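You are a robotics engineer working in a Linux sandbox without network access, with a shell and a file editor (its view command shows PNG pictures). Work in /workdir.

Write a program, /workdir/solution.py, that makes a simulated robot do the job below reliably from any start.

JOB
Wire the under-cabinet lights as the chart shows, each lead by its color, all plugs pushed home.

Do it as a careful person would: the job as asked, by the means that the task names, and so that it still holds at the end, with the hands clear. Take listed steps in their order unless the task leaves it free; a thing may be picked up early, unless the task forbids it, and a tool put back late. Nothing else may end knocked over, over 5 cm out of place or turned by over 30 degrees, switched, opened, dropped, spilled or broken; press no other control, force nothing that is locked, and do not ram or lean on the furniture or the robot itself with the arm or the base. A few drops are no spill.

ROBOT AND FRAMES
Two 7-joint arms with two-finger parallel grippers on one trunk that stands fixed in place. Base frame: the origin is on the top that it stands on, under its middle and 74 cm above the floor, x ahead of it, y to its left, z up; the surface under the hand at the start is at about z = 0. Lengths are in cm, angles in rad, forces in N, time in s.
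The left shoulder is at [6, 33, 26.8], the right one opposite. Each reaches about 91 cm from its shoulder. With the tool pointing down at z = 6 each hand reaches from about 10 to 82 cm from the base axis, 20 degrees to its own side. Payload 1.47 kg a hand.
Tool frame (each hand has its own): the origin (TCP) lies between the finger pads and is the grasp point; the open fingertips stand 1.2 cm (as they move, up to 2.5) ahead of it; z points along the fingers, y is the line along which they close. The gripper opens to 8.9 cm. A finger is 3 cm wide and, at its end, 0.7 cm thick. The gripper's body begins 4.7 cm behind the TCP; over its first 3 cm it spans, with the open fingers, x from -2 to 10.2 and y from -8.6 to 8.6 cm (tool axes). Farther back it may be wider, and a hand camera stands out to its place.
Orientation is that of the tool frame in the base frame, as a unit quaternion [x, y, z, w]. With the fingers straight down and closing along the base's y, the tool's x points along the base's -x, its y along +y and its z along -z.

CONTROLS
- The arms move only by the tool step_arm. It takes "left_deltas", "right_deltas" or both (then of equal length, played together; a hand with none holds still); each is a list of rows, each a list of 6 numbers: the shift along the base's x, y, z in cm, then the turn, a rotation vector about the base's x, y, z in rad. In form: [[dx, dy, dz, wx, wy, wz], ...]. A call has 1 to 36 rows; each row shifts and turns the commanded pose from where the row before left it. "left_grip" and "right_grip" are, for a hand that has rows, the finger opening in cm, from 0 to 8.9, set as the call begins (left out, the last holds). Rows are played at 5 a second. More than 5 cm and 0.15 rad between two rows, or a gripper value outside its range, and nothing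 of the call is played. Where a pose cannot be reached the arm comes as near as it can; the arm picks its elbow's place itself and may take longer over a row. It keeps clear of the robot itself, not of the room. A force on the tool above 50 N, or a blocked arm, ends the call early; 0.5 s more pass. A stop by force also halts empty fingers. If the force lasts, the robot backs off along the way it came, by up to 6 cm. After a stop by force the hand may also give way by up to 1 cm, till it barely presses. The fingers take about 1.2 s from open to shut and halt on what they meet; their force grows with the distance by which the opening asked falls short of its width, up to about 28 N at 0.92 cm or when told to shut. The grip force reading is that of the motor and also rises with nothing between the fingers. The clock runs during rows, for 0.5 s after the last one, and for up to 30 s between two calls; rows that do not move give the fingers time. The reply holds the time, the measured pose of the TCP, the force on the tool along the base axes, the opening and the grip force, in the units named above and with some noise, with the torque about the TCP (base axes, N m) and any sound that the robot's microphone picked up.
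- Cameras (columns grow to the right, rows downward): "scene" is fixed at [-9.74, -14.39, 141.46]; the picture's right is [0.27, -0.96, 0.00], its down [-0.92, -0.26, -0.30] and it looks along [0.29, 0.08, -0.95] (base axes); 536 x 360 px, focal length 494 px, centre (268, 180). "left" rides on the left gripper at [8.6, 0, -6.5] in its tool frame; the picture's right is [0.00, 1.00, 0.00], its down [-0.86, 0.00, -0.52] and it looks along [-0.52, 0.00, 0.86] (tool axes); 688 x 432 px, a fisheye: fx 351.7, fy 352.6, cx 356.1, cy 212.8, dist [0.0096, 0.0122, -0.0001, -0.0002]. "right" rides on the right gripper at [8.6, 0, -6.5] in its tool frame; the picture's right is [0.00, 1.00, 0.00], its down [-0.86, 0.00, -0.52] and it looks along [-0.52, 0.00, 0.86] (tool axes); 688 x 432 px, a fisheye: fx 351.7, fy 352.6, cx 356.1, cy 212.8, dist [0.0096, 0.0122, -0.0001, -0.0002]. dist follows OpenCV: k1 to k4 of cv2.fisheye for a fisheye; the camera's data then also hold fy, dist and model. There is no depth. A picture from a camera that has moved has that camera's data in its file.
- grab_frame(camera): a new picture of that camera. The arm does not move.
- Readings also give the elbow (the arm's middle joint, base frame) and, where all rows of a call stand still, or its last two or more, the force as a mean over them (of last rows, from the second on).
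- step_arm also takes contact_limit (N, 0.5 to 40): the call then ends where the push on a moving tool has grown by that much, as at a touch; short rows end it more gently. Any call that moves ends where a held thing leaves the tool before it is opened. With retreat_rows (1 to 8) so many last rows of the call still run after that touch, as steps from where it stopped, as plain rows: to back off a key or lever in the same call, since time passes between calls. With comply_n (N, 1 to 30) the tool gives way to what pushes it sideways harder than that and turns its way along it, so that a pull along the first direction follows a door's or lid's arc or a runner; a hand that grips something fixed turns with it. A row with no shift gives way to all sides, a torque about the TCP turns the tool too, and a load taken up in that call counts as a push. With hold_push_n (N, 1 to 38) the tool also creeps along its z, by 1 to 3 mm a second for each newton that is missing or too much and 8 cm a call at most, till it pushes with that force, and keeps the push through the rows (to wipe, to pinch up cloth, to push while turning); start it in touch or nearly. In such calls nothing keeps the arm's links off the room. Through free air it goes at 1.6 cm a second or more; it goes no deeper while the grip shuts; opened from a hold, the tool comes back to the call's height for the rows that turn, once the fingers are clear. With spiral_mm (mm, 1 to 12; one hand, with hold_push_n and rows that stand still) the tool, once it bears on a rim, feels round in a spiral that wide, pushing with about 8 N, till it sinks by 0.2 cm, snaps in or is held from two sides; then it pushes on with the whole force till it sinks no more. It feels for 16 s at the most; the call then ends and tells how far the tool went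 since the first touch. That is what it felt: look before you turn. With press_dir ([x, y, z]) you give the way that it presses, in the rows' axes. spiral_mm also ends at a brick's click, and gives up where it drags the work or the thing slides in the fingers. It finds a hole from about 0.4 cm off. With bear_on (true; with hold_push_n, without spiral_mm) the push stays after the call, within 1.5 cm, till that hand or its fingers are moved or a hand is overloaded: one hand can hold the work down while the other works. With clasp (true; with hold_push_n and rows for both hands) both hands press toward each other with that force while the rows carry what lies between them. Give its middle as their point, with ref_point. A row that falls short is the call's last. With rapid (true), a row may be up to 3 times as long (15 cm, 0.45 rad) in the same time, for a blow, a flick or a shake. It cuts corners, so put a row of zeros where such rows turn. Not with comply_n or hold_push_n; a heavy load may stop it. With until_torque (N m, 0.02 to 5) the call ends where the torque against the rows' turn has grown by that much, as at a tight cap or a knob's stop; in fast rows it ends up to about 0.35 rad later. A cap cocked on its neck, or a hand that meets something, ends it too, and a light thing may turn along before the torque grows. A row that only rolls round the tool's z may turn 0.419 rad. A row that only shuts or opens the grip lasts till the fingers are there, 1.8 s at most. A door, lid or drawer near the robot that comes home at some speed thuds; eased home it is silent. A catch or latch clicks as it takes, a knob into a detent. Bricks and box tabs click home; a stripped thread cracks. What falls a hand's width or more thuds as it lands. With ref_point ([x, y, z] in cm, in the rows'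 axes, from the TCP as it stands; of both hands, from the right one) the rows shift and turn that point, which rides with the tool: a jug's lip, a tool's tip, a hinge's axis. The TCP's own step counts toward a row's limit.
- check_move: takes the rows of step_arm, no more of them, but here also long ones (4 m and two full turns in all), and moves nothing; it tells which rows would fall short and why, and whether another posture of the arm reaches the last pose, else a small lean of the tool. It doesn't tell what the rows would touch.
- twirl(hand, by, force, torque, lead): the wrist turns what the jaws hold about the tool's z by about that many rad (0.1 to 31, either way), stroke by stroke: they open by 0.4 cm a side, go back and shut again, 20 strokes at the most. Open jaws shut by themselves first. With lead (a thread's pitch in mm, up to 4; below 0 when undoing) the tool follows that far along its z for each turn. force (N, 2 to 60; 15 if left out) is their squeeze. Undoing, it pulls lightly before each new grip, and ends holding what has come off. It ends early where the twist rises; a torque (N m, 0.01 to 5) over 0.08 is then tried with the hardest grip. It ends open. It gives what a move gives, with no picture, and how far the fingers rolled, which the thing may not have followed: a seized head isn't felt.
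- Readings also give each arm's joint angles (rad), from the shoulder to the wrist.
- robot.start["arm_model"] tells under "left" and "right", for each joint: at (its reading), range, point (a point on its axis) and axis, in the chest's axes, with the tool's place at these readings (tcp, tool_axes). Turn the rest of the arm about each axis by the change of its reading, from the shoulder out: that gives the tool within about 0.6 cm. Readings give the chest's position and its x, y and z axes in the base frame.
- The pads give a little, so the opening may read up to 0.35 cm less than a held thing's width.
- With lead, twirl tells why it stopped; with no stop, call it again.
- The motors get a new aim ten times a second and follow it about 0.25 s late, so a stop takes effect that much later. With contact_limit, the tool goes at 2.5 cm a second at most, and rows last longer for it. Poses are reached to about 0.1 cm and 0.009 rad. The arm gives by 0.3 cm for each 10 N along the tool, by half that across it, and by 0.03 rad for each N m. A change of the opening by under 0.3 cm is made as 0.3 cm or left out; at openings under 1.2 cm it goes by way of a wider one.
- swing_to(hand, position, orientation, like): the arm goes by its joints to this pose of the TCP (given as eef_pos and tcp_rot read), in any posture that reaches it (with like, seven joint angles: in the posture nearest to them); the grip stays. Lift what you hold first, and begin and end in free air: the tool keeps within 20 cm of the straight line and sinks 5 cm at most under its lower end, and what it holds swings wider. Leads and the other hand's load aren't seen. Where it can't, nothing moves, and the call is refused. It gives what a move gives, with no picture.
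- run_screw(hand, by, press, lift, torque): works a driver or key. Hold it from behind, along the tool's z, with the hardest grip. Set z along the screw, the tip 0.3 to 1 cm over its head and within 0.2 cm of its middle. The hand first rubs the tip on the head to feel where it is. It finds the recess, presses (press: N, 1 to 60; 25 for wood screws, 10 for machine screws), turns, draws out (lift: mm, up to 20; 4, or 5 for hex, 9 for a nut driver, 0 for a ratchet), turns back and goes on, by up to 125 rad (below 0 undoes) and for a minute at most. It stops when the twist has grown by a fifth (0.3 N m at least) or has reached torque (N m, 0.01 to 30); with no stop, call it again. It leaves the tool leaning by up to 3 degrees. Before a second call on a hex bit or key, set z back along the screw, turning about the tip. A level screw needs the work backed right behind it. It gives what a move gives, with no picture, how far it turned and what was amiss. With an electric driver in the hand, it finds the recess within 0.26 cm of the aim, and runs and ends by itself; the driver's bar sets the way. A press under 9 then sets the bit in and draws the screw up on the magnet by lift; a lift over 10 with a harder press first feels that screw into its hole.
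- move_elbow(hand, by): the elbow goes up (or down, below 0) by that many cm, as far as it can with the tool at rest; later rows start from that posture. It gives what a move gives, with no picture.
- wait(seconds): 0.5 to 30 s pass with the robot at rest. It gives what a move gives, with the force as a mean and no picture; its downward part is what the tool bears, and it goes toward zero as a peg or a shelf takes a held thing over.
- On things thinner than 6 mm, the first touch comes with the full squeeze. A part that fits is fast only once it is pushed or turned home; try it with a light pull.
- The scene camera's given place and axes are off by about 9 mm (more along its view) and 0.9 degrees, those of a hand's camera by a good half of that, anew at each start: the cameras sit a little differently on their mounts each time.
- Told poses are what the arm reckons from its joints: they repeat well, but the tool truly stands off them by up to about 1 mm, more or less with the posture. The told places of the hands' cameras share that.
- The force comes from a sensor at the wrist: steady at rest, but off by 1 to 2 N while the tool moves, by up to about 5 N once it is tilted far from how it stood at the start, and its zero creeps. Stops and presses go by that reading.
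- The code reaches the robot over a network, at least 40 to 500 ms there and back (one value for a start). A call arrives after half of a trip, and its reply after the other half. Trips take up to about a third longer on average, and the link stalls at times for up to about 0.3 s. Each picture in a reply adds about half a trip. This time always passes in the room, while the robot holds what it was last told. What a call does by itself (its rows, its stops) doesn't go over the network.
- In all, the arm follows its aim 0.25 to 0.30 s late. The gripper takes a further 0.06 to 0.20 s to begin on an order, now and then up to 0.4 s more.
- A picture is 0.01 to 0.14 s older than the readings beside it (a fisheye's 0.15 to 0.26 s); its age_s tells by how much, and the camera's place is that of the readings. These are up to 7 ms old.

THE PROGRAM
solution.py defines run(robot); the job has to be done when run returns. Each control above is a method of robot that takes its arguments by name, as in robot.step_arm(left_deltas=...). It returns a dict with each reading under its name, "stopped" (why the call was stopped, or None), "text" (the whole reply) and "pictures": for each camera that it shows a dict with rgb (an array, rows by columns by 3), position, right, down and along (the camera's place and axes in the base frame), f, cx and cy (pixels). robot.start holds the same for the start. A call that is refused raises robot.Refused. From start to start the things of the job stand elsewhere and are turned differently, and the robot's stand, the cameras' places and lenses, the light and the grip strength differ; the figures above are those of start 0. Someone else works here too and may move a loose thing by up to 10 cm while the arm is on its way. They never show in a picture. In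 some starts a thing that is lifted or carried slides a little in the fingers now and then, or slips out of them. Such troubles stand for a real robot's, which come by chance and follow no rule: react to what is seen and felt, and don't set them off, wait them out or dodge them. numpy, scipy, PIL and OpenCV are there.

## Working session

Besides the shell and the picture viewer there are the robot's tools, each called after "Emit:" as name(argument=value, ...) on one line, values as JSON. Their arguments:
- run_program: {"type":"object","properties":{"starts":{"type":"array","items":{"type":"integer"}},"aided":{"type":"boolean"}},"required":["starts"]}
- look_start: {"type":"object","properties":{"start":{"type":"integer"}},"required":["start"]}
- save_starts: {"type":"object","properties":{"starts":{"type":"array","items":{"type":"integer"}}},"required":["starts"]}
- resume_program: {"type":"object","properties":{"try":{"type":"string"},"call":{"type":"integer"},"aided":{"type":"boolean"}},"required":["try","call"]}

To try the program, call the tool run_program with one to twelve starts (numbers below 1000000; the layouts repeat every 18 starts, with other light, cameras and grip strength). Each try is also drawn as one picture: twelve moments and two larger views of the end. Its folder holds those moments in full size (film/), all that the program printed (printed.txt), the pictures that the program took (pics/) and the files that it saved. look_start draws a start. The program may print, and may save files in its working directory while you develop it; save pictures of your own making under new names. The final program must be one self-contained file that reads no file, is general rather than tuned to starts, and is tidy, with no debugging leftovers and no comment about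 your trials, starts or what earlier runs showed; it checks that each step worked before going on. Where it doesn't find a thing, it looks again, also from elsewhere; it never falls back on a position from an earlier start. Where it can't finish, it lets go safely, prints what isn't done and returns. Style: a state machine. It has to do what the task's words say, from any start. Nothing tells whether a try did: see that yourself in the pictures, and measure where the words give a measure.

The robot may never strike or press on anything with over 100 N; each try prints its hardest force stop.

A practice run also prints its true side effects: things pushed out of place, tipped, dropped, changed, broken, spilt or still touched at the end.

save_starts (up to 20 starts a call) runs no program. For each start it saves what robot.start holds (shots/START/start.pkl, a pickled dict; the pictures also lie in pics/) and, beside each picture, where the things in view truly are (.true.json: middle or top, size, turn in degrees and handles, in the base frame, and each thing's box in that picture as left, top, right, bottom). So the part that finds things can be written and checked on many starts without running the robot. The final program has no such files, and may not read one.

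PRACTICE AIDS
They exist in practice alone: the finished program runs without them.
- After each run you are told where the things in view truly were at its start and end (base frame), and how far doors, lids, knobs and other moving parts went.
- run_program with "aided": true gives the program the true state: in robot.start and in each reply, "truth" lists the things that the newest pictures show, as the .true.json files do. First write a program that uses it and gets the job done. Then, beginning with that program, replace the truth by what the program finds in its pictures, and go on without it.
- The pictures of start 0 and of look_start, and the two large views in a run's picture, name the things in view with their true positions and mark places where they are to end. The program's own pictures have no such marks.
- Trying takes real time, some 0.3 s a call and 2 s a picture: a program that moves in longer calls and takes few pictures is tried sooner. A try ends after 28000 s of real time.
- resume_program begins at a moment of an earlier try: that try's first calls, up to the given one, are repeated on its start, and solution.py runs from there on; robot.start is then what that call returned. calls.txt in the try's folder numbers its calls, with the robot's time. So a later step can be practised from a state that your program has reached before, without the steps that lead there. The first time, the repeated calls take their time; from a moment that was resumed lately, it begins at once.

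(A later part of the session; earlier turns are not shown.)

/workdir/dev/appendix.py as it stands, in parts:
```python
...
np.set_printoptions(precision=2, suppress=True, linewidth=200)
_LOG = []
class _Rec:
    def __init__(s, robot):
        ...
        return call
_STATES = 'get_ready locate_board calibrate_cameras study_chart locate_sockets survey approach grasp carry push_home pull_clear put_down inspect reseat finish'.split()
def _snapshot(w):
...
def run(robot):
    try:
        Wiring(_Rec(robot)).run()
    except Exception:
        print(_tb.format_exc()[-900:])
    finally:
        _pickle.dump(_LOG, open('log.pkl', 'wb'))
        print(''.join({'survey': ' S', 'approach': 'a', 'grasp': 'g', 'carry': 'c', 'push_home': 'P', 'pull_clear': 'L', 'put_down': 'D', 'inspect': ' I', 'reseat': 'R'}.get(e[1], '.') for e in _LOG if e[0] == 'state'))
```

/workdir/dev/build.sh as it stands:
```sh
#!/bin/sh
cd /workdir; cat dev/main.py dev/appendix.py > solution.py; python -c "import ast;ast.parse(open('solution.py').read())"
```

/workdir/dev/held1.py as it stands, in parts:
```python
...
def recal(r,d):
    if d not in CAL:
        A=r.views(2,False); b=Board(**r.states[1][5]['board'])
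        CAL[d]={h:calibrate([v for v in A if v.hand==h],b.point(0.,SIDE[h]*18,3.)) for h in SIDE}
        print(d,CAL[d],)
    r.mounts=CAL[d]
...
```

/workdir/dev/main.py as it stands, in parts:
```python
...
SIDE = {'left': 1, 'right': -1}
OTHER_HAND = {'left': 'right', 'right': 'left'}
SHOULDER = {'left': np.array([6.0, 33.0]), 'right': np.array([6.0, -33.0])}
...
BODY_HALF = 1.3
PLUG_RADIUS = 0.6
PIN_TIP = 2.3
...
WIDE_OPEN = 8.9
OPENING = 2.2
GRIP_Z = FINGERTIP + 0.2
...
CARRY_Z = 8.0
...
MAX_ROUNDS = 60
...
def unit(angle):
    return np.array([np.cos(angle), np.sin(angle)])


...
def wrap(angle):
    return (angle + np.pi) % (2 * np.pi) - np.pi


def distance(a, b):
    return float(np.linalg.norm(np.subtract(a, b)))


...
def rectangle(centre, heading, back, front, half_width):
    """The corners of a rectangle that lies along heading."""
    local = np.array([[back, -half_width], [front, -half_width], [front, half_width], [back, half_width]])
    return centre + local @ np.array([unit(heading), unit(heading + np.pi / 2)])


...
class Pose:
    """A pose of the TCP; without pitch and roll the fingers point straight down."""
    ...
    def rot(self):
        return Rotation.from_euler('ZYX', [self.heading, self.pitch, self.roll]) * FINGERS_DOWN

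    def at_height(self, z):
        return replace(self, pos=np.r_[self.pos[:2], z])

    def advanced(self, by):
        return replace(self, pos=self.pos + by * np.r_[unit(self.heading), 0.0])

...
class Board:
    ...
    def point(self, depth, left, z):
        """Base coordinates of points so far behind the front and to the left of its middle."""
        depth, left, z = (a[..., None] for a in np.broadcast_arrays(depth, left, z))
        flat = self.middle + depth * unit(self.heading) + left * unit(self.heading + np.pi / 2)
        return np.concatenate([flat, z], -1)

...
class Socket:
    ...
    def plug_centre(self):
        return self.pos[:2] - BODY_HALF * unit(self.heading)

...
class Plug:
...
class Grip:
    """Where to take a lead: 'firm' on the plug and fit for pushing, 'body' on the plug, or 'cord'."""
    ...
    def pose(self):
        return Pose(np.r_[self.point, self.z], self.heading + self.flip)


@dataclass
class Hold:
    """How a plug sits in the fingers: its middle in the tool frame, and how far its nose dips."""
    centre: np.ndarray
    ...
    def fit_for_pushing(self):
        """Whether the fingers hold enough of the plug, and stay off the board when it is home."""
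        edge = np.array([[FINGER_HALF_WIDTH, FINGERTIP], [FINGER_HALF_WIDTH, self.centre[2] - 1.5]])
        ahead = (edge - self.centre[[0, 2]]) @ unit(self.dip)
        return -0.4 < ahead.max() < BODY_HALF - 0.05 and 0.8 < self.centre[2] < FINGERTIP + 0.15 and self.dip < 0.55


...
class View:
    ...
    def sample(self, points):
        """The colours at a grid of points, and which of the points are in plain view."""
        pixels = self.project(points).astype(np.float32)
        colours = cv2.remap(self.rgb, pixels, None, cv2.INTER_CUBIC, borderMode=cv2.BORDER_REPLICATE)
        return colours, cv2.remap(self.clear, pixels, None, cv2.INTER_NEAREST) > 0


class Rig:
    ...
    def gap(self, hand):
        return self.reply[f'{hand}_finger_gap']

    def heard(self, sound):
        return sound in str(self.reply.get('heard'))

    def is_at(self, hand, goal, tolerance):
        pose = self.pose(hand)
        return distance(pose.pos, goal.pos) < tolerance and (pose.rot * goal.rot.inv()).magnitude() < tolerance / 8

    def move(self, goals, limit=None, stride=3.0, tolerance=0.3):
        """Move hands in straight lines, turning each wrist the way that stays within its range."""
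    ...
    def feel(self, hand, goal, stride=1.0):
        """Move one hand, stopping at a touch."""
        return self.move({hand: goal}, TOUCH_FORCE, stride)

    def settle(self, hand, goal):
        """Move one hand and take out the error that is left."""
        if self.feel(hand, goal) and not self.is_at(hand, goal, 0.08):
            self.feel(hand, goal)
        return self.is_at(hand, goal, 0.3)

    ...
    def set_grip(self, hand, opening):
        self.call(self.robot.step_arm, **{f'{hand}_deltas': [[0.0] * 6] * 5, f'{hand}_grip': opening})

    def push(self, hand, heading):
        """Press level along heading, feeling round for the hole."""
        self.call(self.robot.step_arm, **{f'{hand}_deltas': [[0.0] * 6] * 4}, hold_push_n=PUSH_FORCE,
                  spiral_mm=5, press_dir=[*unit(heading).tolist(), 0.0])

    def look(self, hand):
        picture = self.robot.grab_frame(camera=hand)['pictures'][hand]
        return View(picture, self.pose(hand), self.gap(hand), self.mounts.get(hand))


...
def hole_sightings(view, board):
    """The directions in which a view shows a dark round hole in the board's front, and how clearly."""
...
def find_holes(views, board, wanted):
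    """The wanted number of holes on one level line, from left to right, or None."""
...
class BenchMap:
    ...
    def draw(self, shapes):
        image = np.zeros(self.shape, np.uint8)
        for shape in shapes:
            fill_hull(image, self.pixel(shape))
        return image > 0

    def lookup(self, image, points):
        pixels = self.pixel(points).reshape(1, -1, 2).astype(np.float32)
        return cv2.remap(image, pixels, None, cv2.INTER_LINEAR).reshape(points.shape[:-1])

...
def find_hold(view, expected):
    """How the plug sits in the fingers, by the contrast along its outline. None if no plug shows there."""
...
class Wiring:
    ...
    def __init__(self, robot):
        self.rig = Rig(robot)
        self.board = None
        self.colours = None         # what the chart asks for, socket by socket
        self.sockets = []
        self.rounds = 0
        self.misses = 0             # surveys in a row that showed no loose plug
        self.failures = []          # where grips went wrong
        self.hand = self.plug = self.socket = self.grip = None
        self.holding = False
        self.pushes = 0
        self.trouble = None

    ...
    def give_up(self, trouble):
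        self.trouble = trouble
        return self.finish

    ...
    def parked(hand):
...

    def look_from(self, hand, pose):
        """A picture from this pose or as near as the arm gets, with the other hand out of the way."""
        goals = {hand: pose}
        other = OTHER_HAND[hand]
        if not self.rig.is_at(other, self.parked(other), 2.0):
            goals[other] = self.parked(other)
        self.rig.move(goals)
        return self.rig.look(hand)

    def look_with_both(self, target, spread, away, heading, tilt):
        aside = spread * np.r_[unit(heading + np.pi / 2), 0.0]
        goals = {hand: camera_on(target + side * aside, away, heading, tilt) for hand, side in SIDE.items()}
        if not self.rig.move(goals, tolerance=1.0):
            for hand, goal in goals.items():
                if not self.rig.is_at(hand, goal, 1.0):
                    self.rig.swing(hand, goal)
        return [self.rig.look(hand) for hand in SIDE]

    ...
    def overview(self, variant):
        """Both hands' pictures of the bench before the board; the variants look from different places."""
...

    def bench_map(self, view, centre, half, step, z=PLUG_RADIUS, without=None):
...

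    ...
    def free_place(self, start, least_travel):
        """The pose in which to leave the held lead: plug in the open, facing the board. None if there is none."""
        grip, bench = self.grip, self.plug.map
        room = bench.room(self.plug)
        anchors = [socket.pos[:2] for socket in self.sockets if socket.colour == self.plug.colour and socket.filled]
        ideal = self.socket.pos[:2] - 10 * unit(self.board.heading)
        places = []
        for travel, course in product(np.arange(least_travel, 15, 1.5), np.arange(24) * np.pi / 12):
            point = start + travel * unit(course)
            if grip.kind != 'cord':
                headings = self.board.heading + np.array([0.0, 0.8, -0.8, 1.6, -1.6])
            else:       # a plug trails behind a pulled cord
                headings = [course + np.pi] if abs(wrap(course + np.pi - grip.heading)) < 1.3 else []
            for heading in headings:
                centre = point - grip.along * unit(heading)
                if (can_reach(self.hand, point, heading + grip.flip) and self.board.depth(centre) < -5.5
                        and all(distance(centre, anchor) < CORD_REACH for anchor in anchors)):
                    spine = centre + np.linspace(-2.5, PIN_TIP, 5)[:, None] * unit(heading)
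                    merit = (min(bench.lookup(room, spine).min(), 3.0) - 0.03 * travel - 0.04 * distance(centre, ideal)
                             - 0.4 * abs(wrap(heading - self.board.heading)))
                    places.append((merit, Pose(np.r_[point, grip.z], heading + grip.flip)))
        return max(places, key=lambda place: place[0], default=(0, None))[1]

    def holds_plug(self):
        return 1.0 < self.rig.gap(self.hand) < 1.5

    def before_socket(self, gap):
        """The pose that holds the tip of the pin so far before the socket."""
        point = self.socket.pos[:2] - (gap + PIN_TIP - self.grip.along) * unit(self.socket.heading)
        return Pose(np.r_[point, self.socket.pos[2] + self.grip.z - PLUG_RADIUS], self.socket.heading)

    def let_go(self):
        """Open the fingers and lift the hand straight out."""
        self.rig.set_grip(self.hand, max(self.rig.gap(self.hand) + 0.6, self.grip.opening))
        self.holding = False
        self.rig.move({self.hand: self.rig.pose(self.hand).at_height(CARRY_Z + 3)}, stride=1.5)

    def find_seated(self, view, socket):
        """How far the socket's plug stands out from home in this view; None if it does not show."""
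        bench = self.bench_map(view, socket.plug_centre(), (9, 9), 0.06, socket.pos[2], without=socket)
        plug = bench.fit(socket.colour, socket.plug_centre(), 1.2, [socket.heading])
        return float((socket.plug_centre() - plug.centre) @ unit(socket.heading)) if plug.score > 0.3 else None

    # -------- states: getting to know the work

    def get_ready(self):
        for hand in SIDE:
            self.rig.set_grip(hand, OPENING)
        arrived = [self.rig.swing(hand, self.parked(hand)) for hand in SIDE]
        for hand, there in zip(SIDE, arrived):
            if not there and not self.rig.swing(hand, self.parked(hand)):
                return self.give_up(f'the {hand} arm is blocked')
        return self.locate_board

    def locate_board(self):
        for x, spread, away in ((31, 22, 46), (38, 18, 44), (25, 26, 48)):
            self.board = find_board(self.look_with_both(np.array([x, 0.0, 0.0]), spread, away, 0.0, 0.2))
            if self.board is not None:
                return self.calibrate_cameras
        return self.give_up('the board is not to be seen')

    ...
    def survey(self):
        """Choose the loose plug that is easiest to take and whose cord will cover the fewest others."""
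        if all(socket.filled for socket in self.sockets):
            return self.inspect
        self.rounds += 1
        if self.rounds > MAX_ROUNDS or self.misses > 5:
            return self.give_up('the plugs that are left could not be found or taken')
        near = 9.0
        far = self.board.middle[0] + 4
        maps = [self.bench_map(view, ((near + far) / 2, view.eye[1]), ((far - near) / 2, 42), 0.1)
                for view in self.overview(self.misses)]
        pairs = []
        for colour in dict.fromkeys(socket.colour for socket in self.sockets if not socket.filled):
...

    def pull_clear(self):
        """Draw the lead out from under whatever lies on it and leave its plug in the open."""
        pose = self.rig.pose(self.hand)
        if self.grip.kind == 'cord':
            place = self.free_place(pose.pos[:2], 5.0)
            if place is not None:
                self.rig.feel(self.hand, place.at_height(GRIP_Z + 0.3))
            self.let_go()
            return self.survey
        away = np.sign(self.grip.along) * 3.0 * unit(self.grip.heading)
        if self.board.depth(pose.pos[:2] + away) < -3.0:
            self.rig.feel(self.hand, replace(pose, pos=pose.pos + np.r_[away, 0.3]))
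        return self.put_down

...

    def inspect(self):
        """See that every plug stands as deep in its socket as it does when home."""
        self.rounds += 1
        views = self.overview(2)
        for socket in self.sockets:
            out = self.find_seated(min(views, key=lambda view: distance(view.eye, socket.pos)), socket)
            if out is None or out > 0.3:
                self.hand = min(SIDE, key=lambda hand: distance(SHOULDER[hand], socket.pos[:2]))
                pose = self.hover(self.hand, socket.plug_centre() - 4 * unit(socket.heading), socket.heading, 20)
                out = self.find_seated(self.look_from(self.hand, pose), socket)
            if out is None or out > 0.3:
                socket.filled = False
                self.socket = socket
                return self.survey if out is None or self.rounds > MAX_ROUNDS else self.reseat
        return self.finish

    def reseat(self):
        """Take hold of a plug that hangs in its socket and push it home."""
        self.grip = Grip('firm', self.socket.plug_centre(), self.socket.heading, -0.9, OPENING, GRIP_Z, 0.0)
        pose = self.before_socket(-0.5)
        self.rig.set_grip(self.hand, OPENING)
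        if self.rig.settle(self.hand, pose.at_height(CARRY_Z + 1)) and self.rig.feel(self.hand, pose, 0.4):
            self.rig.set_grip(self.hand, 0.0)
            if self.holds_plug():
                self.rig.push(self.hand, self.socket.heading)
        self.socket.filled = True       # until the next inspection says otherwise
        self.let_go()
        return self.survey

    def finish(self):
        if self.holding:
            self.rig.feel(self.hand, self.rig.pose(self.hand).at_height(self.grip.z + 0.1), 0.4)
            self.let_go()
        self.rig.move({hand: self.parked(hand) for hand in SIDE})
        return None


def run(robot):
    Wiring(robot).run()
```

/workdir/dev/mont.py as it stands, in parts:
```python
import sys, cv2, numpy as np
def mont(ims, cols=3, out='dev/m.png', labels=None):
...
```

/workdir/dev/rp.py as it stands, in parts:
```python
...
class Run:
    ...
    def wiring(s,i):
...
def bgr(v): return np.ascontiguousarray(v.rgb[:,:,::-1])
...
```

View /workdir/dev/m.png

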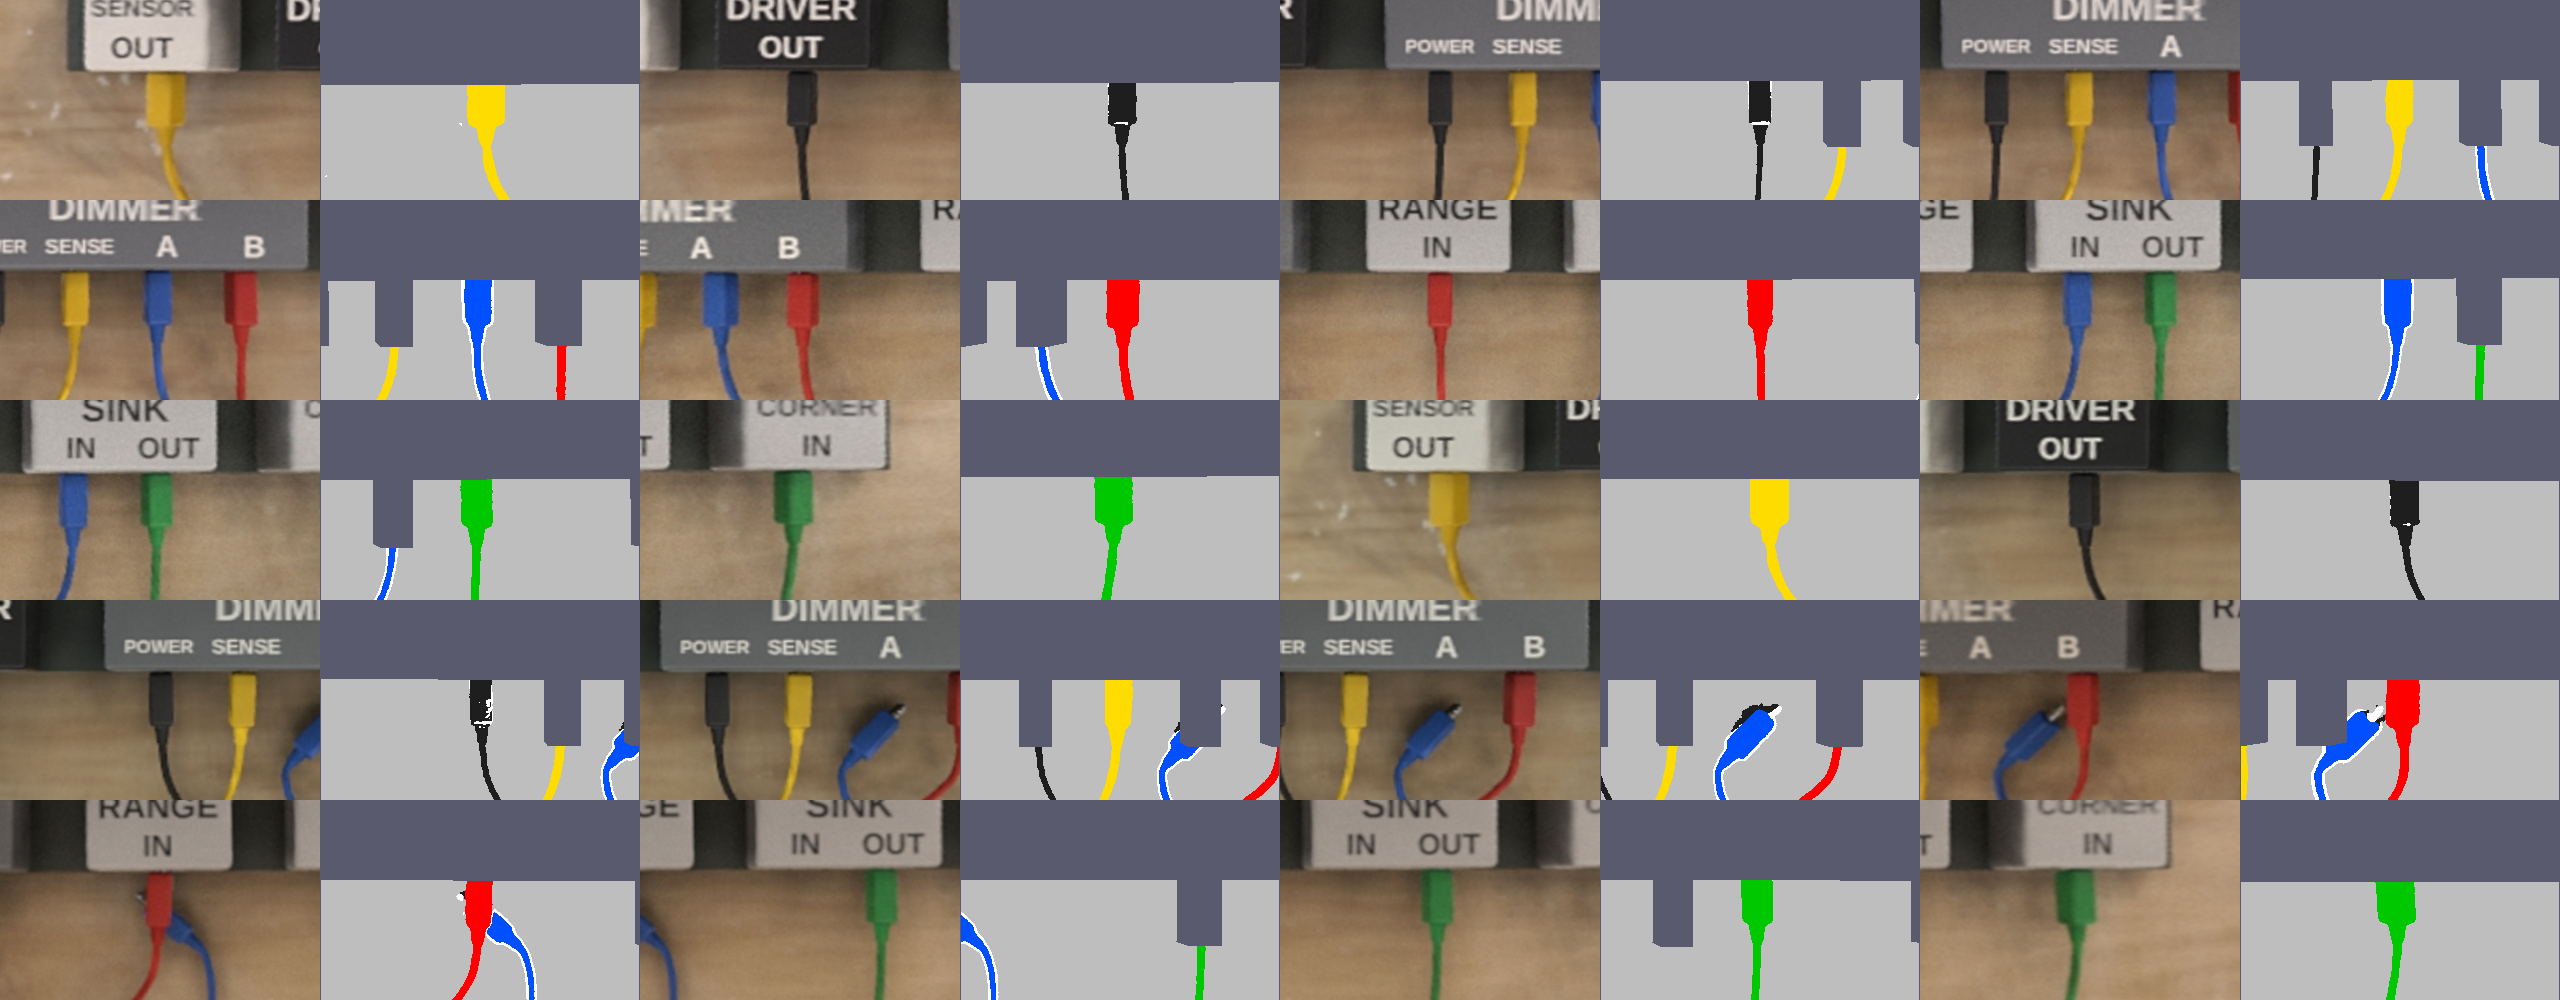

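```bash
cd /workdir; python - <<'E'
s=open('dev/main.py').read()
def rep(a,b,n=1):
    global s
    assert s.count(a)==n,(s.count(a),a)
    s=s.replace(a,b)
def between(a,b,new):
    global s
    i=s.index(a); j=s.index(b,i)
    s=s[:i]+new+s[j:]

rep("""        return Pose(np.r_[self.point, self.z], self.heading + self.flip)

""","""        return Pose(np.r_[self.point, self.z], self.heading + self.flip)

    def hold(self):
        return Hold(np.array([-self.along, 0.0, self.z - PLUG_RADIUS]))

""")
rep("self.hand = self.plug = self.socket = self.grip = None","self.hand = self.plug = self.socket = self.grip = self.hold = None")
rep("""                    spine = centre + np.linspace(-2.5, PIN_TIP, 5)[:, None] * unit(heading)
                    merit = (min(bench.lookup(room, spine).min(), 3.0) - 0.03 * travel - 0.04 * distance(centre, ideal)
                             - 0.4 * abs(wrap(heading - self.board.heading)))
""","""                    clear = bench.lookup(room, centre + np.linspace(PIN_TIP, -6.7, 10)[:, None] * unit(heading))
                    merit = (min(clear[:6].min(), 3.0) + min(clear.min(), 0.7) - 0.04 * distance(centre, ideal)
                             - 0.03 * travel - 0.4 * abs(wrap(heading - self.board.heading))
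                             - 0.5 * sum(distance(point, spot) < 2.0 for spot in self.failures))
""")
between("    def holds_plug(self):","    # -------- states: getting to know",'''    def holds_plug(self):
        return 1.0 < self.rig.gap(self.hand) < 1.8

    def held_colour(self, view):
        centre = view.tool.pos + view.tool.rot.apply(self.hold.centre)
        bench = self.bench_map(view, centre[:2], (7, 7), 0.1, centre[2])
        body = bench.draw([rectangle(centre[:2], view.tool.heading, -1.0, 1.0, 0.4)])
        return max(bench.masks, key=lambda colour: bench.masks[colour][body].sum())

    def before_socket(self, gap):
        """The pose that holds the tip of the pin so far before the socket."""
        centre = self.socket.pos - (gap + PIN_TIP) * np.r_[unit(self.socket.heading), 0.0]
        return self.hold.pose(centre, self.socket.heading)

    def resists_pull(self):
        """Whether the held plug stays in its socket under a light pull."""
        free = self.rig.feel(self.hand, self.rig.pose(self.hand).advanced(-1.2), 0.04)
        return not free and self.holds_plug() and not self.rig.heard('pop')

    def let_go(self):
        """Open the fingers, draw them out gently, and open them further before the hand leaves."""
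        self.rig.set_grip(self.hand, max(self.rig.gap(self.hand) + 1.2, self.grip.opening))
        self.holding = False
        pose = self.rig.pose(self.hand)
        self.rig.feel(self.hand, pose.at_height(pose.pos[2] + 2.5))
        self.rig.set_grip(self.hand, 4.5)
        self.rig.move({self.hand: pose.at_height(CARRY_Z + 3)}, stride=1.5)

    def looks_home(self, view, socket):
        """Whether a plug of the right colour shows at the socket, with its body ending where it does when home."""
        bench = self.bench_map(view, socket.plug_centre(), (8, 8), 0.05, socket.pos[2] + 0.5, without=socket)
        along, aside = np.meshgrid([0.0, -0.3, -0.6, -0.9, -BODY_HALF - 0.35], np.arange(-0.9, 0.91, 0.05))
        points = socket.plug_centre() + np.dstack([along, aside]) @ [unit(socket.heading + a) for a in (0, np.pi / 2)]
        *body, sleeve = 0.05 * bench.lookup(bench.masks[socket.colour].astype(np.float32), points).sum(0)
        return min(body) > PLUG_RADIUS and 0.2 < sleeve < 0.75 * max(body)

''')
rep("""            self.rig.set_grip(hand, OPENING)
        arrived""","""            self.rig.set_grip(hand, WIDE_OPEN)
        arrived""")
rep("""        if all(socket.filled for socket in self.sockets):
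            return self.inspect
""","""        if self.rig.popped or all(socket.filled for socket in self.sockets):
            return self.inspect
""")
between("        self.pushes = 0\n        return self.carry if","    def pull_clear",'''        self.hold, self.pushes = self.grip.hold(), 0
        return self.carry if self.grip.kind == 'firm' else self.pull_clear

    def carry(self):
        """Bring the plug before its socket and see how it sits in the fingers."""
        if all(self.rig.feel(self.hand, pose.at_height(CARRY_Z)) and self.holds_plug()
               for pose in (self.rig.pose(self.hand), self.before_socket(3.0))):
            view = self.rig.look(self.hand)
            self.hold = find_hold(view, self.hold)
            if self.hold and self.hold.fit_for_pushing() and self.held_colour(view) == self.socket.colour:
                return self.push_home
        self.failures.append(self.grip.point)
        return self.put_down

    def push_home(self):
        """Push until the plug snaps in. Without a snap, a light pull tells whether it is fast."""
        self.pushes += 1
        if (self.rig.feel(self.hand, self.before_socket(2.5))
                and self.rig.settle(self.hand, self.before_socket(0.45)) and self.holds_plug()):
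            self.rig.push(self.hand, self.socket.heading)
            if self.rig.heard('snap') or self.resists_pull():
                self.socket.filled = True
                self.let_go()
                return self.survey
        self.rig.feel(self.hand, self.before_socket(3.0))
        return self.carry if self.pushes < 3 and self.holds_plug() else self.put_down

''')
between("    def inspect(self):","    def finish(self):",'''    def inspect(self):
        """See that the plugs that were pushed in still stand home."""
        self.rounds += 1
        if self.rounds > 2 * MAX_ROUNDS:
            return self.give_up('the plugs keep coming out')
        for socket in self.sockets:
            socket.proven &= not self.rig.popped
        self.rig.popped = False
        views = self.overview(2)
        for socket in self.sockets:
            view = min(views, key=lambda view: distance(view.eye, socket.pos))
            if socket.filled and not socket.proven and not self.looks_home(view, socket):
                bench = self.bench_map(view, socket.plug_centre(), (20, 20), 0.1)
                self.socket, self.plug = socket, Plug(socket.colour, socket.plug_centre(), socket.heading, 0.0, bench)
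                return self.try_seat
        return self.finish if all(socket.filled for socket in self.sockets) else self.survey

    def try_seat(self):
        """Take hold of a plug that does not look home. If it comes out at a light pull, it is pushed in anew."""
        socket = self.socket
        self.hand = min(SIDE, key=lambda hand: distance(SHOULDER[hand], socket.pos[:2]))
        self.grip = Grip('firm', socket.plug_centre(), socket.heading, -1.0, OPENING, GRIP_Z, 0.0)
        self.hold, self.pushes = self.grip.hold(), 0
        pose = self.before_socket(BODY_HALF - PIN_TIP)
        self.reach(self.hand, pose.at_height(CARRY_Z + 3))
        self.rig.set_grip(self.hand, OPENING)
        if self.rig.settle(self.hand, pose.at_height(CARRY_Z)) and self.rig.feel(self.hand, pose, 0.4):
            self.rig.set_grip(self.hand, 0.0)
            self.holding = self.holds_plug()
        socket.filled = socket.proven = self.holding and self.resists_pull()
        if socket.filled:
            self.rig.push(self.hand, socket.heading)
        elif self.holding:
            self.rig.feel(self.hand, self.before_socket(3.0))
            return self.carry
        self.let_go()
        return self.inspect

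''')
between("    def look_from(self","    def look_with_both",'''    def reach(self, hand, pose):
        """Go to a pose in free air, or as near as the arm gets, with the other hand out of the way."""
        goals = {hand: pose}
        other = OTHER_HAND[hand]
        if not self.rig.is_at(other, self.parked(other), 2.0):
            goals[other] = self.parked(other)
        self.rig.move(goals)

    def look_from(self, hand, pose):
        self.reach(hand, pose)
        return self.rig.look(hand)

''')
open('dev/main.py','w').write(s)
a=open('dev/appendix.py').read()
a=a.replace('inspect reseat finish','inspect try_seat finish').replace("'reseat': 'R'","'try_seat': 'T'")
a=a.replace("_LOG = []","_LOG = []\nMAX_ROUNDS = 26")
open('dev/appendix.py','w').write(a)
E
cat > dev/t3.py <<'E'
import sys; sys.path.insert(0,'dev')
from held1 import *
for d in ('010_start0','010_start3'):
    r=Run(d); recal(r,d)
    H=find_holes(r.views(4),r.wiring(3).board,10)
    for i in r.idx('inspect')[:6]:
        w=r.wiring(i-1)
        for s,h in zip(w.sockets,H): s.pos=h.copy()
        w.board.middle=np.array([H[:,0].mean(),w.board.middle[1]])
        V=r.views(i)
        print([int(w.looks_home(min(V[:2],key=lambda v:distance(v.eye,s.pos)),s)) for s in w.sockets],end=' shifted ')
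        for s in w.sockets: s.pos[0]+=.45
        print([int(w.looks_home(min(V[:2],key=lambda v:distance(v.eye,s.pos)),s)) for s in w.sockets])
D=pickle.load(open('dev/held.pkl','rb')); R={d:Run(d) for d in ('010_start0','010_start3')}
o=[]
for d,i,c,v,nom,tr,ph in D:
    w=R[d].wiring(i); w.hold=find_hold(v,Hold(nom))
    o.append(None if w.hold is None else int(w.held_colour(v)==c))
print(o)
E
python dev/t3.py; sh dev/build.sh
```

```text
010_start0 {'left': array([-0.089, -0.021, -0.059,  0.008,  0.001,  0.003]), 'right': array([ 0.47 ,  0.53 ,  0.403, -0.001,  0.008,  0.009])}
[1, 1, 1, 1, 1, 1, 1, 1, 1, 1] shifted [0, 1, 0, 0, 0, 0, 0, 0, 0, 0]
[1, 1, 1, 1, 1, 1, 1, 1, 1, 1] shifted [0, 1, 0, 0, 0, 0, 0, 0, 0, 0]
[1, 1, 1, 1, 1, 1, 1, 1, 1, 1] shifted [0, 0, 1, 0, 0, 0, 0, 0, 0, 0]
[1, 1, 1, 1, 1, 1, 1, 1, 1, 1] shifted [0, 1, 0, 0, 0, 0, 0, 0, 0, 0]
[1, 1, 1, 1, 1, 1, 1, 1, 1, 1] shifted [0, 0, 0, 0, 0, 0, 0, 0, 0, 0]
[1, 1, 1, 1, 1, 1, 1, 1, 1, 1] shifted [0, 1, 0, 0, 0, 0, 0, 0, 0, 0]
010_start3 {'left': array([ 0.12 ,  0.03 ,  0.381, -0.008,  0.006,  0.005]), 'right': array([-0.525,  0.264,  0.466, -0.009, -0.013, -0.   ])}
[1, 1, 1, 1, 0, 1, 1, 0, 1, 1] shifted [0, 0, 0, 0, 0, 0, 0, 0, 1, 1]
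[1, 1, 1, 1, 1, 1, 1, 1, 1, 1, 1, 1, 1, 1, 1, 1, 1, 1, 1, 1, 1, 1, 1, 1, 1, 1, 1, 1, 1, 1, None, 1, 1, 1, 1, 1, 1, 1, 1, 1, 1, 1, 1, 1, 1, 1, 1, 1, 1, 1, 1, 1, 1, 1, 1, 1, 1, 1]
```

Emit:
run_program(starts=[19,22,23,28], aided=true)

```text
start 19: the program ran to its end; ended at 745 s after 285 calls; force stops 0; side effects: none; picture: runs/011_start19/film.png
truly, at the start (base frame, cm): yellow lead middle [26.1, 24.9, 0.3]; yellow plug middle [36.2, 30.9, 0.6], turned -74.0 degrees; yellow plug middle [37.9, 25.2, 0.6], turned -74.0 degrees; black lead middle [18.4, 15.4, 0.3]; black plug middle [30.1, 17.0, 0.6], turned -97.0 degrees; black plug middle [29.3, 11.1, 0.6], turned -97.0 degrees; red lead middle [23.6, -2.7, 0.4]; red plug middle [32.0, 5.3, 0.6], turned -64.0 degrees; red plug middle [35.3, 0.2, 0.7], turned -62.0 degrees; blue lead middle [25.6, -3.9, 0.4]; blue plug middle [37.3, -5.0, 0.6], turned -109.0 degrees; blue plug middle [35.3, -10.6, 0.6], turned -110.0 degrees; green lead middle [20.7, -14.9, 0.3]; green plug middle [31.6, -18.9, 0.6], turned -119.0 degrees; green plug middle [28.5, -23.9, 0.6], turned -127.0 degrees; wiring chart middle [71.6, 3.7, 13.3], turned -90.0 degrees
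truly, at the end (base frame, cm): yellow lead middle [32.6, 20.2, 2.1]; yellow plug middle [41.1, 34.5, 3.2], turned -90.0 degrees; yellow plug middle [41.1, 5.9, 3.3], turned -90.0 degrees; black lead middle [29.9, 11.8, 1.7]; black plug middle [41.1, 14.3, 3.3], turned -90.0 degrees; black plug middle [41.1, 10.1, 3.3], turned -90.0 degrees; red lead middle [29.7, -9.0, 1.2]; red plug middle [41.1, -8.0, 3.3], turned -90.0 degrees; red plug middle [40.7, -13.1, 1.6], turned -97.0 degrees; blue lead middle [30.6, -7.9, 1.6]; blue plug middle [41.1, 1.7, 3.3], turned -90.0 degrees; blue plug middle [41.1, -16.9, 3.2], turned -90.0 degrees; green lead middle [29.9, -25.6, 1.7]; green plug middle [41.1, -21.1, 3.2], turned -90.0 degrees; green plug middle [41.1, -30.5, 3.3], turned -90.0 degrees; bumper holder middle [17.0, 87.2, 0.8], turned 0.0 degrees
All 10 plugs are home.
..... SagcP SagcP SagcP SagcP SagcP SagcPcPcP SagcP SagcP SagcP SagcP S I.

start 22: the program ran to its end; ended at 571 s after 269 calls; force stops 0; side effects: none; picture: runs/011_start22/film.png
truly, at the start (base frame, cm): yellow lead middle [23.0, 38.3, 0.3]; yellow plug middle [34.7, 36.4, 0.6], turned -114.0 degrees; yellow plug middle [32.2, 30.9, 0.6], turned -114.0 degrees; black lead middle [25.5, 15.2, 0.3]; black plug middle [37.0, 17.4, 0.6], turned -94.0 degrees; black plug middle [36.6, 11.5, 0.6], turned -94.0 degrees; red lead middle [21.5, -5.6, 0.3]; red plug middle [31.8, 0.2, 0.6], turned -75.0 degrees; red plug middle [33.3, -5.7, 0.6], turned -75.0 degrees; blue lead middle [25.3, -13.0, 0.4]; blue plug middle [36.7, -15.9, 0.6], turned -118.0 degrees; blue plug middle [33.9, -21.2, 0.6], turned -119.0 degrees; green lead middle [17.8, -23.6, 0.3];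 green plug middle [29.3, -26.1, 0.6], turned -117.0 degrees; green plug middle [26.5, -31.4, 0.6], turned -117.0 degrees; wiring chart middle [70.9, 2.0, 13.3], turned -90.0 degrees
truly, at the end (base frame, cm): yellow lead middle [31.5, 22.3, 1.8]; yellow plug middle [41.1, 34.5, 3.3], turned -90.0 degrees; yellow plug middle [41.1, 10.1, 3.3], turned -90.0 degrees; black lead middle [28.1, 14.6, 0.9]; black plug middle [37.1, 17.5, 0.6], turned -97.0 degrees; black plug middle [41.1, 14.3, 3.3], turned -90.0 degrees; red lead middle [31.5, -0.4, 1.9]; red plug middle [41.1, 1.7, 3.2], turned -90.0 degrees; red plug middle [41.1, -8.0, 3.3], turned -90.0 degrees; blue lead middle [31.3, -5.5, 2.3]; blue plug middle [41.1, 5.9, 3.3], turned -89.0 degrees; blue plug middle [41.1, -16.9, 3.3], turned -90.0 degrees; green lead middle [29.9, -25.7, 1.8]; green plug middle [41.1, -21.1, 3.3], turned -90.0 degrees; green plug middle [41.1, -30.5, 3.3], turned -90.0 degrees; bumper holder middle [17.0, 87.2, 0.8], turned 0.0 degrees
Not done: black in socket 2; the plugs that are left could not be found or taken.
..... Sa SagcP SagcP SagcP SagcP SagcP SagcP SagcP SagcP SagcP Sa Sa Sa Sa Sa Sa S.

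start 23: the program ran to its end; ended at 153 s after 86 calls; force stops 0; side effects: none; picture: runs/011_start23/film.png
truly, at the start (base frame, cm): yellow lead middle [23.4, 47.4, 0.3]; yellow plug middle [35.2, 47.4, 0.6], turned -105.0 degrees; yellow plug middle [33.6, 41.6, 0.6], turned -105.0 degrees; black lead middle [15.1, 19.5, 0.3]; black plug middle [26.3, 22.9, 0.6], turned -88.0 degrees; black plug middle [26.5, 16.9, 0.6], turned -88.0 degrees; red lead middle [23.8, 3.4, 0.4]; red plug middle [31.3, 12.3, 0.6], turned -55.0 degrees; red plug middle [35.0, 7.5, 0.6], turned -54.0 degrees; blue lead middle [22.9, 1.0, 0.5]; blue plug middle [35.1, 3.3, 0.7], turned -91.0 degrees; blue plug middle [33.4, -2.8, 0.6], turned -91.0 degrees; green lead middle [16.1, -12.1, 0.3]; green plug middle [27.8, -10.4, 0.6], turned -97.0 degrees; green plug middle [27.1, -16.4, 0.6], turned -97.0 degrees; wiring chart middle [70.9, 12.0, 13.3], turned -90.0 degrees
truly, at the end (base frame, cm): yellow lead middle [23.4, 47.4, 0.3]; yellow plug middle [35.2, 47.4, 0.6], turned -105.0 degrees; yellow plug middle [33.6, 41.6, 0.6], turned -105.0 degrees; black lead middle [15.1, 19.5, 0.3]; black plug middle [26.3, 22.9, 0.6], turned -88.0 degrees; black plug middle [26.5, 16.9, 0.6], turned -88.0 degrees; red lead middle [23.8, 3.4, 0.4]; red plug middle [31.3, 12.3, 0.6], turned -55.0 degrees; red plug middle [35.0, 7.5, 0.6], turned -54.0 degrees; blue lead middle [22.9, 1.0, 0.5]; blue plug middle [35.1, 3.3, 0.7], turned -91.0 degrees; blue plug middle [33.4, -2.8, 0.6], turned -91.0 degrees; green lead middle [16.1, -12.1, 0.3]; green plug middle [27.8, -10.4, 0.6], turned -97.0 degrees; green plug middle [27.1, -16.4, 0.6], turned -97.0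 degrees
Not done: no lead is plugged in; the sockets that the chart shows were not found.
......

start 28: the program ran to its end; ended at 595 s after 271 calls; force stops 0; side effects: none; picture: runs/011_start28/film.png
truly, at the start (base frame, cm): yellow lead middle [13.2, 16.4, 0.3]; yellow plug middle [24.8, 18.8, 0.6], turned -93.0 degrees; yellow plug middle [24.5, 12.8, 0.6], turned -93.0 degrees; black lead middle [13.4, 7.1, 0.4]; black plug middle [25.0, 9.6, 0.6], turned -92.0 degrees; black plug middle [24.6, 3.6, 0.7], turned -93.0 degrees; red lead middle [21.5, -0.8, 0.3]; red plug middle [32.3, -5.6, 0.6], turned -129.0 degrees; red plug middle [28.6, -10.3, 0.6], turned -129.0 degrees; blue lead middle [21.4, -20.9, 0.3]; blue plug middle [32.5, -18.5, 0.6], turned -95.0 degrees; blue plug middle [33.1, -24.5, 0.6], turned -94.0 degrees; green lead middle [13.6, -20.9, 0.4]; green plug middle [25.4, -19.1, 0.6], turned -96.0 degrees; green plug middle [24.5, -25.0, 0.6], turned -92.0 degrees; wiring chart middle [65.9, -3.0, 13.3], turned -90.0 degrees
truly, at the end (base frame, cm): yellow lead middle [26.4, 17.4, 2.2]; yellow plug middle [36.1, 29.5, 3.3], turned -90.0 degrees; yellow plug middle [36.1, 5.1, 3.3], turned -90.0 degrees; black lead middle [25.0, 14.0, 1.7]; black plug middle [36.1, 19.5, 3.3], turned -90.0 degrees; black plug middle [36.1, 9.3, 3.3], turned -90.0 degrees; red lead middle [24.9, -8.2, 1.6]; red plug middle [36.1, -3.3, 3.2], turned -90.0 degrees; red plug middle [36.1, -13.0, 3.2], turned -90.0 degrees; blue lead middle [26.2, -10.6, 2.0]; blue plug middle [36.1, 0.9, 3.2], turned -89.0 degrees; blue plug middle [36.1, -21.9, 3.2], turned -90.0 degrees; green lead middle [24.9, -30.7, 1.8];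 green plug middle [36.1, -26.1, 3.3], turned -90.0 degrees; green plug middle [36.1, -35.5, 3.3], turned -90.0 degrees; bumper holder middle [12.0, 82.2, 0.8], turned 0.0 degrees
All 10 plugs are home.
..... SagcP SagcP SagcP SagcP SagcP SagcP SagcP SagcP SagcP SagcP S IT I.
```

```bash
cd /workdir
cat > dev/sk.py <<'E'
import sys; sys.path.insert(0,'dev')
from rp import *
def face(v,board,left0,half=5,step=.03):
    left,z=np.meshgrid(left0+np.arange(half,-half,-step),np.arange(5.6,0.5,-step))
    return np.ascontiguousarray(v.sample(board.point(0.,left,z))[0][:,:,::-1])
if __name__=='__main__':
    ims=[]
    for d in sys.argv[1:]:
        r=Run(d); b=r.wiring(3).board; V=r.views(4); print(d,b,r.mounts,len(V))
        print([s['pos'].round(2).tolist() for s in r.states[4][5]['sockets']])
        for v in V[:8]:
            D,S=hole_sightings(v,b)
            t=(42.4-v.eye[0])/D[:,0]; P=v.eye+D*t[:,None]
            print(v.hand,v.eye,[(round(p[1],1),round(p[2],1),round(float(s),2)) for p,s in zip(P.tolist(),S)])
        ims+=[bgr(v) for v in V[:4]]
    mont(ims,4)
E
python dev/sk.py 011_start19 011_start23
```

```text
011_start19 Board(middle=array([42.02,  1.35]), heading=np.float64(0.034469100493597526), length=77.6004409790039) {'left': array([ 0.04,  0.  , -1.42,  0.  ,  0.  , -0.02]), 'right': array([-0.35,  0.26,  0.21, -0.01,  0.01,  0.  ])} 16
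[[42.52, 34.49, 3.18], [42.49, 14.3, 3.18], [42.48, 10.09, 3.18], [42.47, 5.87, 3.18], [42.47, 1.66, 3.18], [42.45, -8.05, 3.18], [42.44, -12.81, 3.18], [42.44, -16.94, 3.18], [42.43, -21.13, 3.18], [42.42, -30.57, 3.18]]
left [25.82  3.05 14.07] [(26.1, 0.4, 0.05), (-14.1, 2.1, 0.15), (-12.7, 3.0, 0.06), (-17.0, 3.2, 0.3), (-8.0, 3.2, 0.3), (-3.7, 3.2, 0.12), (20.1, 2.8, 0.1), (1.7, 3.3, 0.3), (5.9, 3.3, 0.3), (-11.6, 3.7, 0.1), (10.0, 3.3, 0.3), (14.2, 3.3, 0.3), (19.3, 3.3, 0.06), (18.5, 3.7, 0.09), (-2.8, 4.5, 0.12), (-15.5, 5.2, 0.07), (-7.1, 5.2, 0.07), (16.5, 5.1, 0.05)]
left [25.47 13.32 13.88] [(-4.1, 2.2, 0.06), (-7.9, 3.2, 0.3), (30.8, 2.4, 0.06), (-2.8, 3.2, 0.06), (1.7, 3.2, 0.3), (5.9, 3.3, 0.3), (10.1, 3.3, 0.3), (14.3, 3.3, 0.3), (19.9, 3.3, 0.05), (29.3, 3.2, 0.06), (-1.0, 4.1, 0.06), (34.3, 3.4, 0.3), (28.3, 4.1, 0.09), (-6.5, 5.2, 0.06)]
left [25.16 21.83 13.89] [(27.4, 0.4, 0.05), (29.6, 0.4, 0.06), (38.3, 0.4, 0.05), (40.2, 0.6, 0.06), (31.2, 2.3, 0.07), (1.7, 3.2, 0.3), (5.9, 3.2, 0.3), (10.2, 3.2, 0.3), (17.5, 3.1, 0.05), (14.3, 3.3, 0.3), (30.4, 3.2, 0.1), (34.4, 3.4, 0.3), (37.4, 3.8, 0.07), (18.2, 4.5, 0.1), (29.4, 4.4, 0.08)]
left [26.26 27.18 13.95] [(23.5, 0.4, 0.06), (25.0, 0.4, 0.05), (33.0, 0.3, 0.05), (40.6, 0.5, 0.08), (17.4, 2.3, 0.09), (40.6, 1.8, 0.06), (28.2, 2.4, 0.05), (18.0, 3.1, 0.1), (14.4, 3.2, 0.3), (34.5, 3.3, 0.3), (19.0, 4.2, 0.07), (30.5, 4.4, 0.05)]
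right [27.24 -1.85 13.1 ] [(-14.2, 2.1, 0.06), (-13.6, 2.6, 0.1), (-21.1, 3.1, 0.3), (-16.9, 3.1, 0.3), (-12.8, 3.1, 0.11), (-8.1, 3.2, 0.3), (19.8, 2.7, 0.14), (1.6, 3.2, 0.3), (5.8, 3.2, 0.3), (-4.0, 3.5, 0.12), (10.0, 3.3, 0.3), (14.1, 3.3, 0.3), (18.7, 3.2, 0.06), (-12.0, 3.9, 0.06), (17.7, 3.6, 0.09), (-3.9, 4.5, 0.1), (17.0, 4.1, 0.1), (-19.3, 5.1, 0.07), (19.9, 4.6, 0.05)]
right [ 27.65 -11.94  13.22] [(-26.8, 2.1, 0.08), (-14.4, 2.1, 0.08), (-25.9, 2.6, 0.06), (-30.5, 3.1, 0.3), (-14.2, 2.8, 0.07), (-11.7, 2.7, 0.06), (-21.1, 3.2, 0.3), (-1.8, 2.7, 0.06), (-16.9, 3.2, 0.3), (-24.7, 3.4, 0.13), (-8.1, 3.2, 0.3), (-24.2, 3.8, 0.09), (1.6, 3.3, 0.3), (5.8, 3.3, 0.3), (10.0, 3.3, 0.3), (-3.1, 3.7, 0.06), (-13.9, 4.0, 0.08), (-23.6, 4.2, 0.17), (-28.9, 5.2, 0.06), (-3.8, 4.7, 0.07), (-20.1, 5.3, 0.09), (-16.2, 5.3, 0.14)]
right [ 27.97 -20.48  13.37] [(-26.8, 2.1, 0.06), (-11.8, 2.1, 0.07), (-30.6, 3.1, 0.3), (-26.3, 3.0, 0.11), (-12.4, 2.9, 0.05), (-21.2, 3.2, 0.3), (-17.0, 3.2, 0.3), (-2.5, 3.0, 0.08), (-8.1, 3.2, 0.3), (-25.4, 4.5, 0.08), (-13.5, 4.4, 0.07), (-4.4, 4.3, 0.05), (-29.4, 5.3, 0.1), (-22.2, 5.3, 0.06), (-20.7, 5.3, 0.11), (-17.6, 5.3, 0.06), (-16.9, 5.3, 0.1)]
right [ 29.2  -26.29  13.38] [(-23.7, 2.2, 0.05), (-34.0, 3.1, 0.05), (-27.0, 2.9, 0.05), (-30.5, 3.2, 0.3), (-23.9, 3.2, 0.06), (-21.1, 3.3, 0.3), (-16.9, 3.3, 0.3), (-14.5, 4.1, 0.13), (-26.8, 4.6, 0.08), (-33.7, 5.1, 0.11), (-29.8, 5.4, 0.15), (-21.2, 5.4, 0.09), (-18.0, 5.5, 0.08), (-32.9, 6.0, 0.1)]
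011_start23 Board(middle=array([42.2, 12. ]), heading=np.float64(0.02969424199319426), length=77.33718872070312) {'left': array([ 0.25,  0.18, -1.06,  0.  ,  0.01,  0.  ]), 'right': array([ 0.28,  0.51, -0.3 , -0.  ,  0.01, -0.  ])} 24
[]
left [25.96 14.25 13.99] [(-4.1, 2.2, 0.06), (-3.3, 2.6, 0.05), (-6.8, 3.3, 0.28), (-6.8, 3.3, 0.28), (2.0, 3.3, 0.3), (29.8, 2.9, 0.1), (11.6, 3.3, 0.3), (-1.5, 3.6, 0.08), (15.8, 3.3, 0.3), (20.0, 3.3, 0.3), (24.2, 3.3, 0.3), (29.1, 3.4, 0.06), (7.1, 4.1, 0.1), (28.1, 4.2, 0.07), (27.1, 4.7, 0.09), (-5.2, 5.3, 0.06), (3.1, 5.3, 0.08)]
left [25.98 22.46 14.  ] [(6.0, 2.2, 0.08), (6.9, 2.9, 0.09), (40.8, 2.3, 0.06), (2.1, 3.3, 0.3), (30.4, 2.8, 0.06), (11.7, 3.3, 0.3), (15.8, 3.3, 0.3), (20.0, 3.3, 0.3), (24.2, 3.3, 0.3), (39.5, 3.2, 0.06), (8.2, 3.9, 0.07), (44.4, 3.4, 0.3), (9.0, 4.2, 0.1), (38.2, 3.9, 0.06), (29.1, 4.6, 0.05)]
left [26.84 28.03 14.  ] [(45.5, 0.4, 0.05), (50.5, 0.5, 0.08), (50.3, 1.8, 0.05), (41.0, 2.3, 0.12), (27.1, 2.8, 0.06), (16.0, 3.3, 0.3), (20.1, 3.3, 0.3), (24.3, 3.3, 0.3), (39.6, 3.5, 0.06), (47.3, 3.5, 0.09), (27.3, 4.7, 0.08), (38.3, 4.6, 0.08)]
left [29.16 33.96 13.93] [(50.5, 0.5, 0.07), (50.6, 1.8, 0.05), (27.4, 2.7, 0.1), (41.1, 2.4, 0.05), (44.4, 3.4, 0.3), (40.4, 3.5, 0.06), (28.1, 3.9, 0.11), (47.4, 4.1, 0.11), (28.7, 4.7, 0.1)]
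right [27.13  9.44 13.69] [(-4.0, 2.2, 0.12), (30.4, 2.3, 0.06), (-2.9, 3.0, 0.07), (-10.9, 3.3, 0.3), (-6.8, 3.3, 0.3), (6.0, 3.0, 0.07), (2.1, 3.3, 0.3), (11.7, 3.3, 0.3), (15.9, 3.3, 0.3), (20.1, 3.3, 0.3), (24.3, 3.3, 0.3), (29.0, 3.3, 0.05), (6.4, 3.9, 0.08), (28.0, 3.7, 0.06), (-1.4, 4.3, 0.1), (-8.9, 5.3, 0.06), (6.6, 5.1, 0.06), (-5.3, 5.4, 0.06)]
right [27.46 -0.53 13.82] [(-16.4, 2.2, 0.09), (-15.9, 2.6, 0.06), (8.9, 2.2, 0.07), (-4.1, 2.8, 0.06), (-20.3, 3.3, 0.3), (-14.9, 3.3, 0.07), (-11.0, 3.3, 0.3), (-6.8, 3.3, 0.3), (2.1, 3.3, 0.3), (11.8, 3.3, 0.3), (16.0, 3.2, 0.3), (-14.1, 3.9, 0.05), (20.3, 3.2, 0.28), (-3.5, 4.0, 0.1), (-13.4, 4.2, 0.1), (6.6, 4.8, 0.06), (-18.8, 5.3, 0.06), (-9.8, 5.4, 0.09), (-6.0, 5.4, 0.16)]
right [ 27.67 -10.55  13.74] [(-1.7, 2.2, 0.05), (8.5, 2.3, 0.07), (-20.4, 3.3, 0.3), (-11.1, 3.3, 0.3), (-16.0, 3.4, 0.08), (-6.9, 3.3, 0.3), (-23.9, 3.8, 0.07), (2.0, 3.3, 0.3), (11.8, 3.3, 0.26), (6.6, 3.5, 0.05), (5.5, 4.0, 0.07), (-15.3, 4.6, 0.08), (-3.4, 4.4, 0.06), (-19.4, 5.4, 0.09), (-10.6, 5.4, 0.09), (-12.0, 5.5, 0.08), (-6.8, 5.4, 0.1), (0.9, 5.4, 0.06)]
right [ 28.11 -19.08  13.68] [(-2.5, 2.7, 0.06), (-20.4, 3.3, 0.3), (-14.0, 3.1, 0.06), (-11.1, 3.3, 0.3), (-6.9, 3.3, 0.3), (-4.5, 3.9, 0.08), (-15.0, 4.9, 0.05), (-20.7, 5.3, 0.08), (-20.0, 5.4, 0.16), (-11.3, 5.4, 0.09), (-8.0, 5.4, 0.08)]
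```

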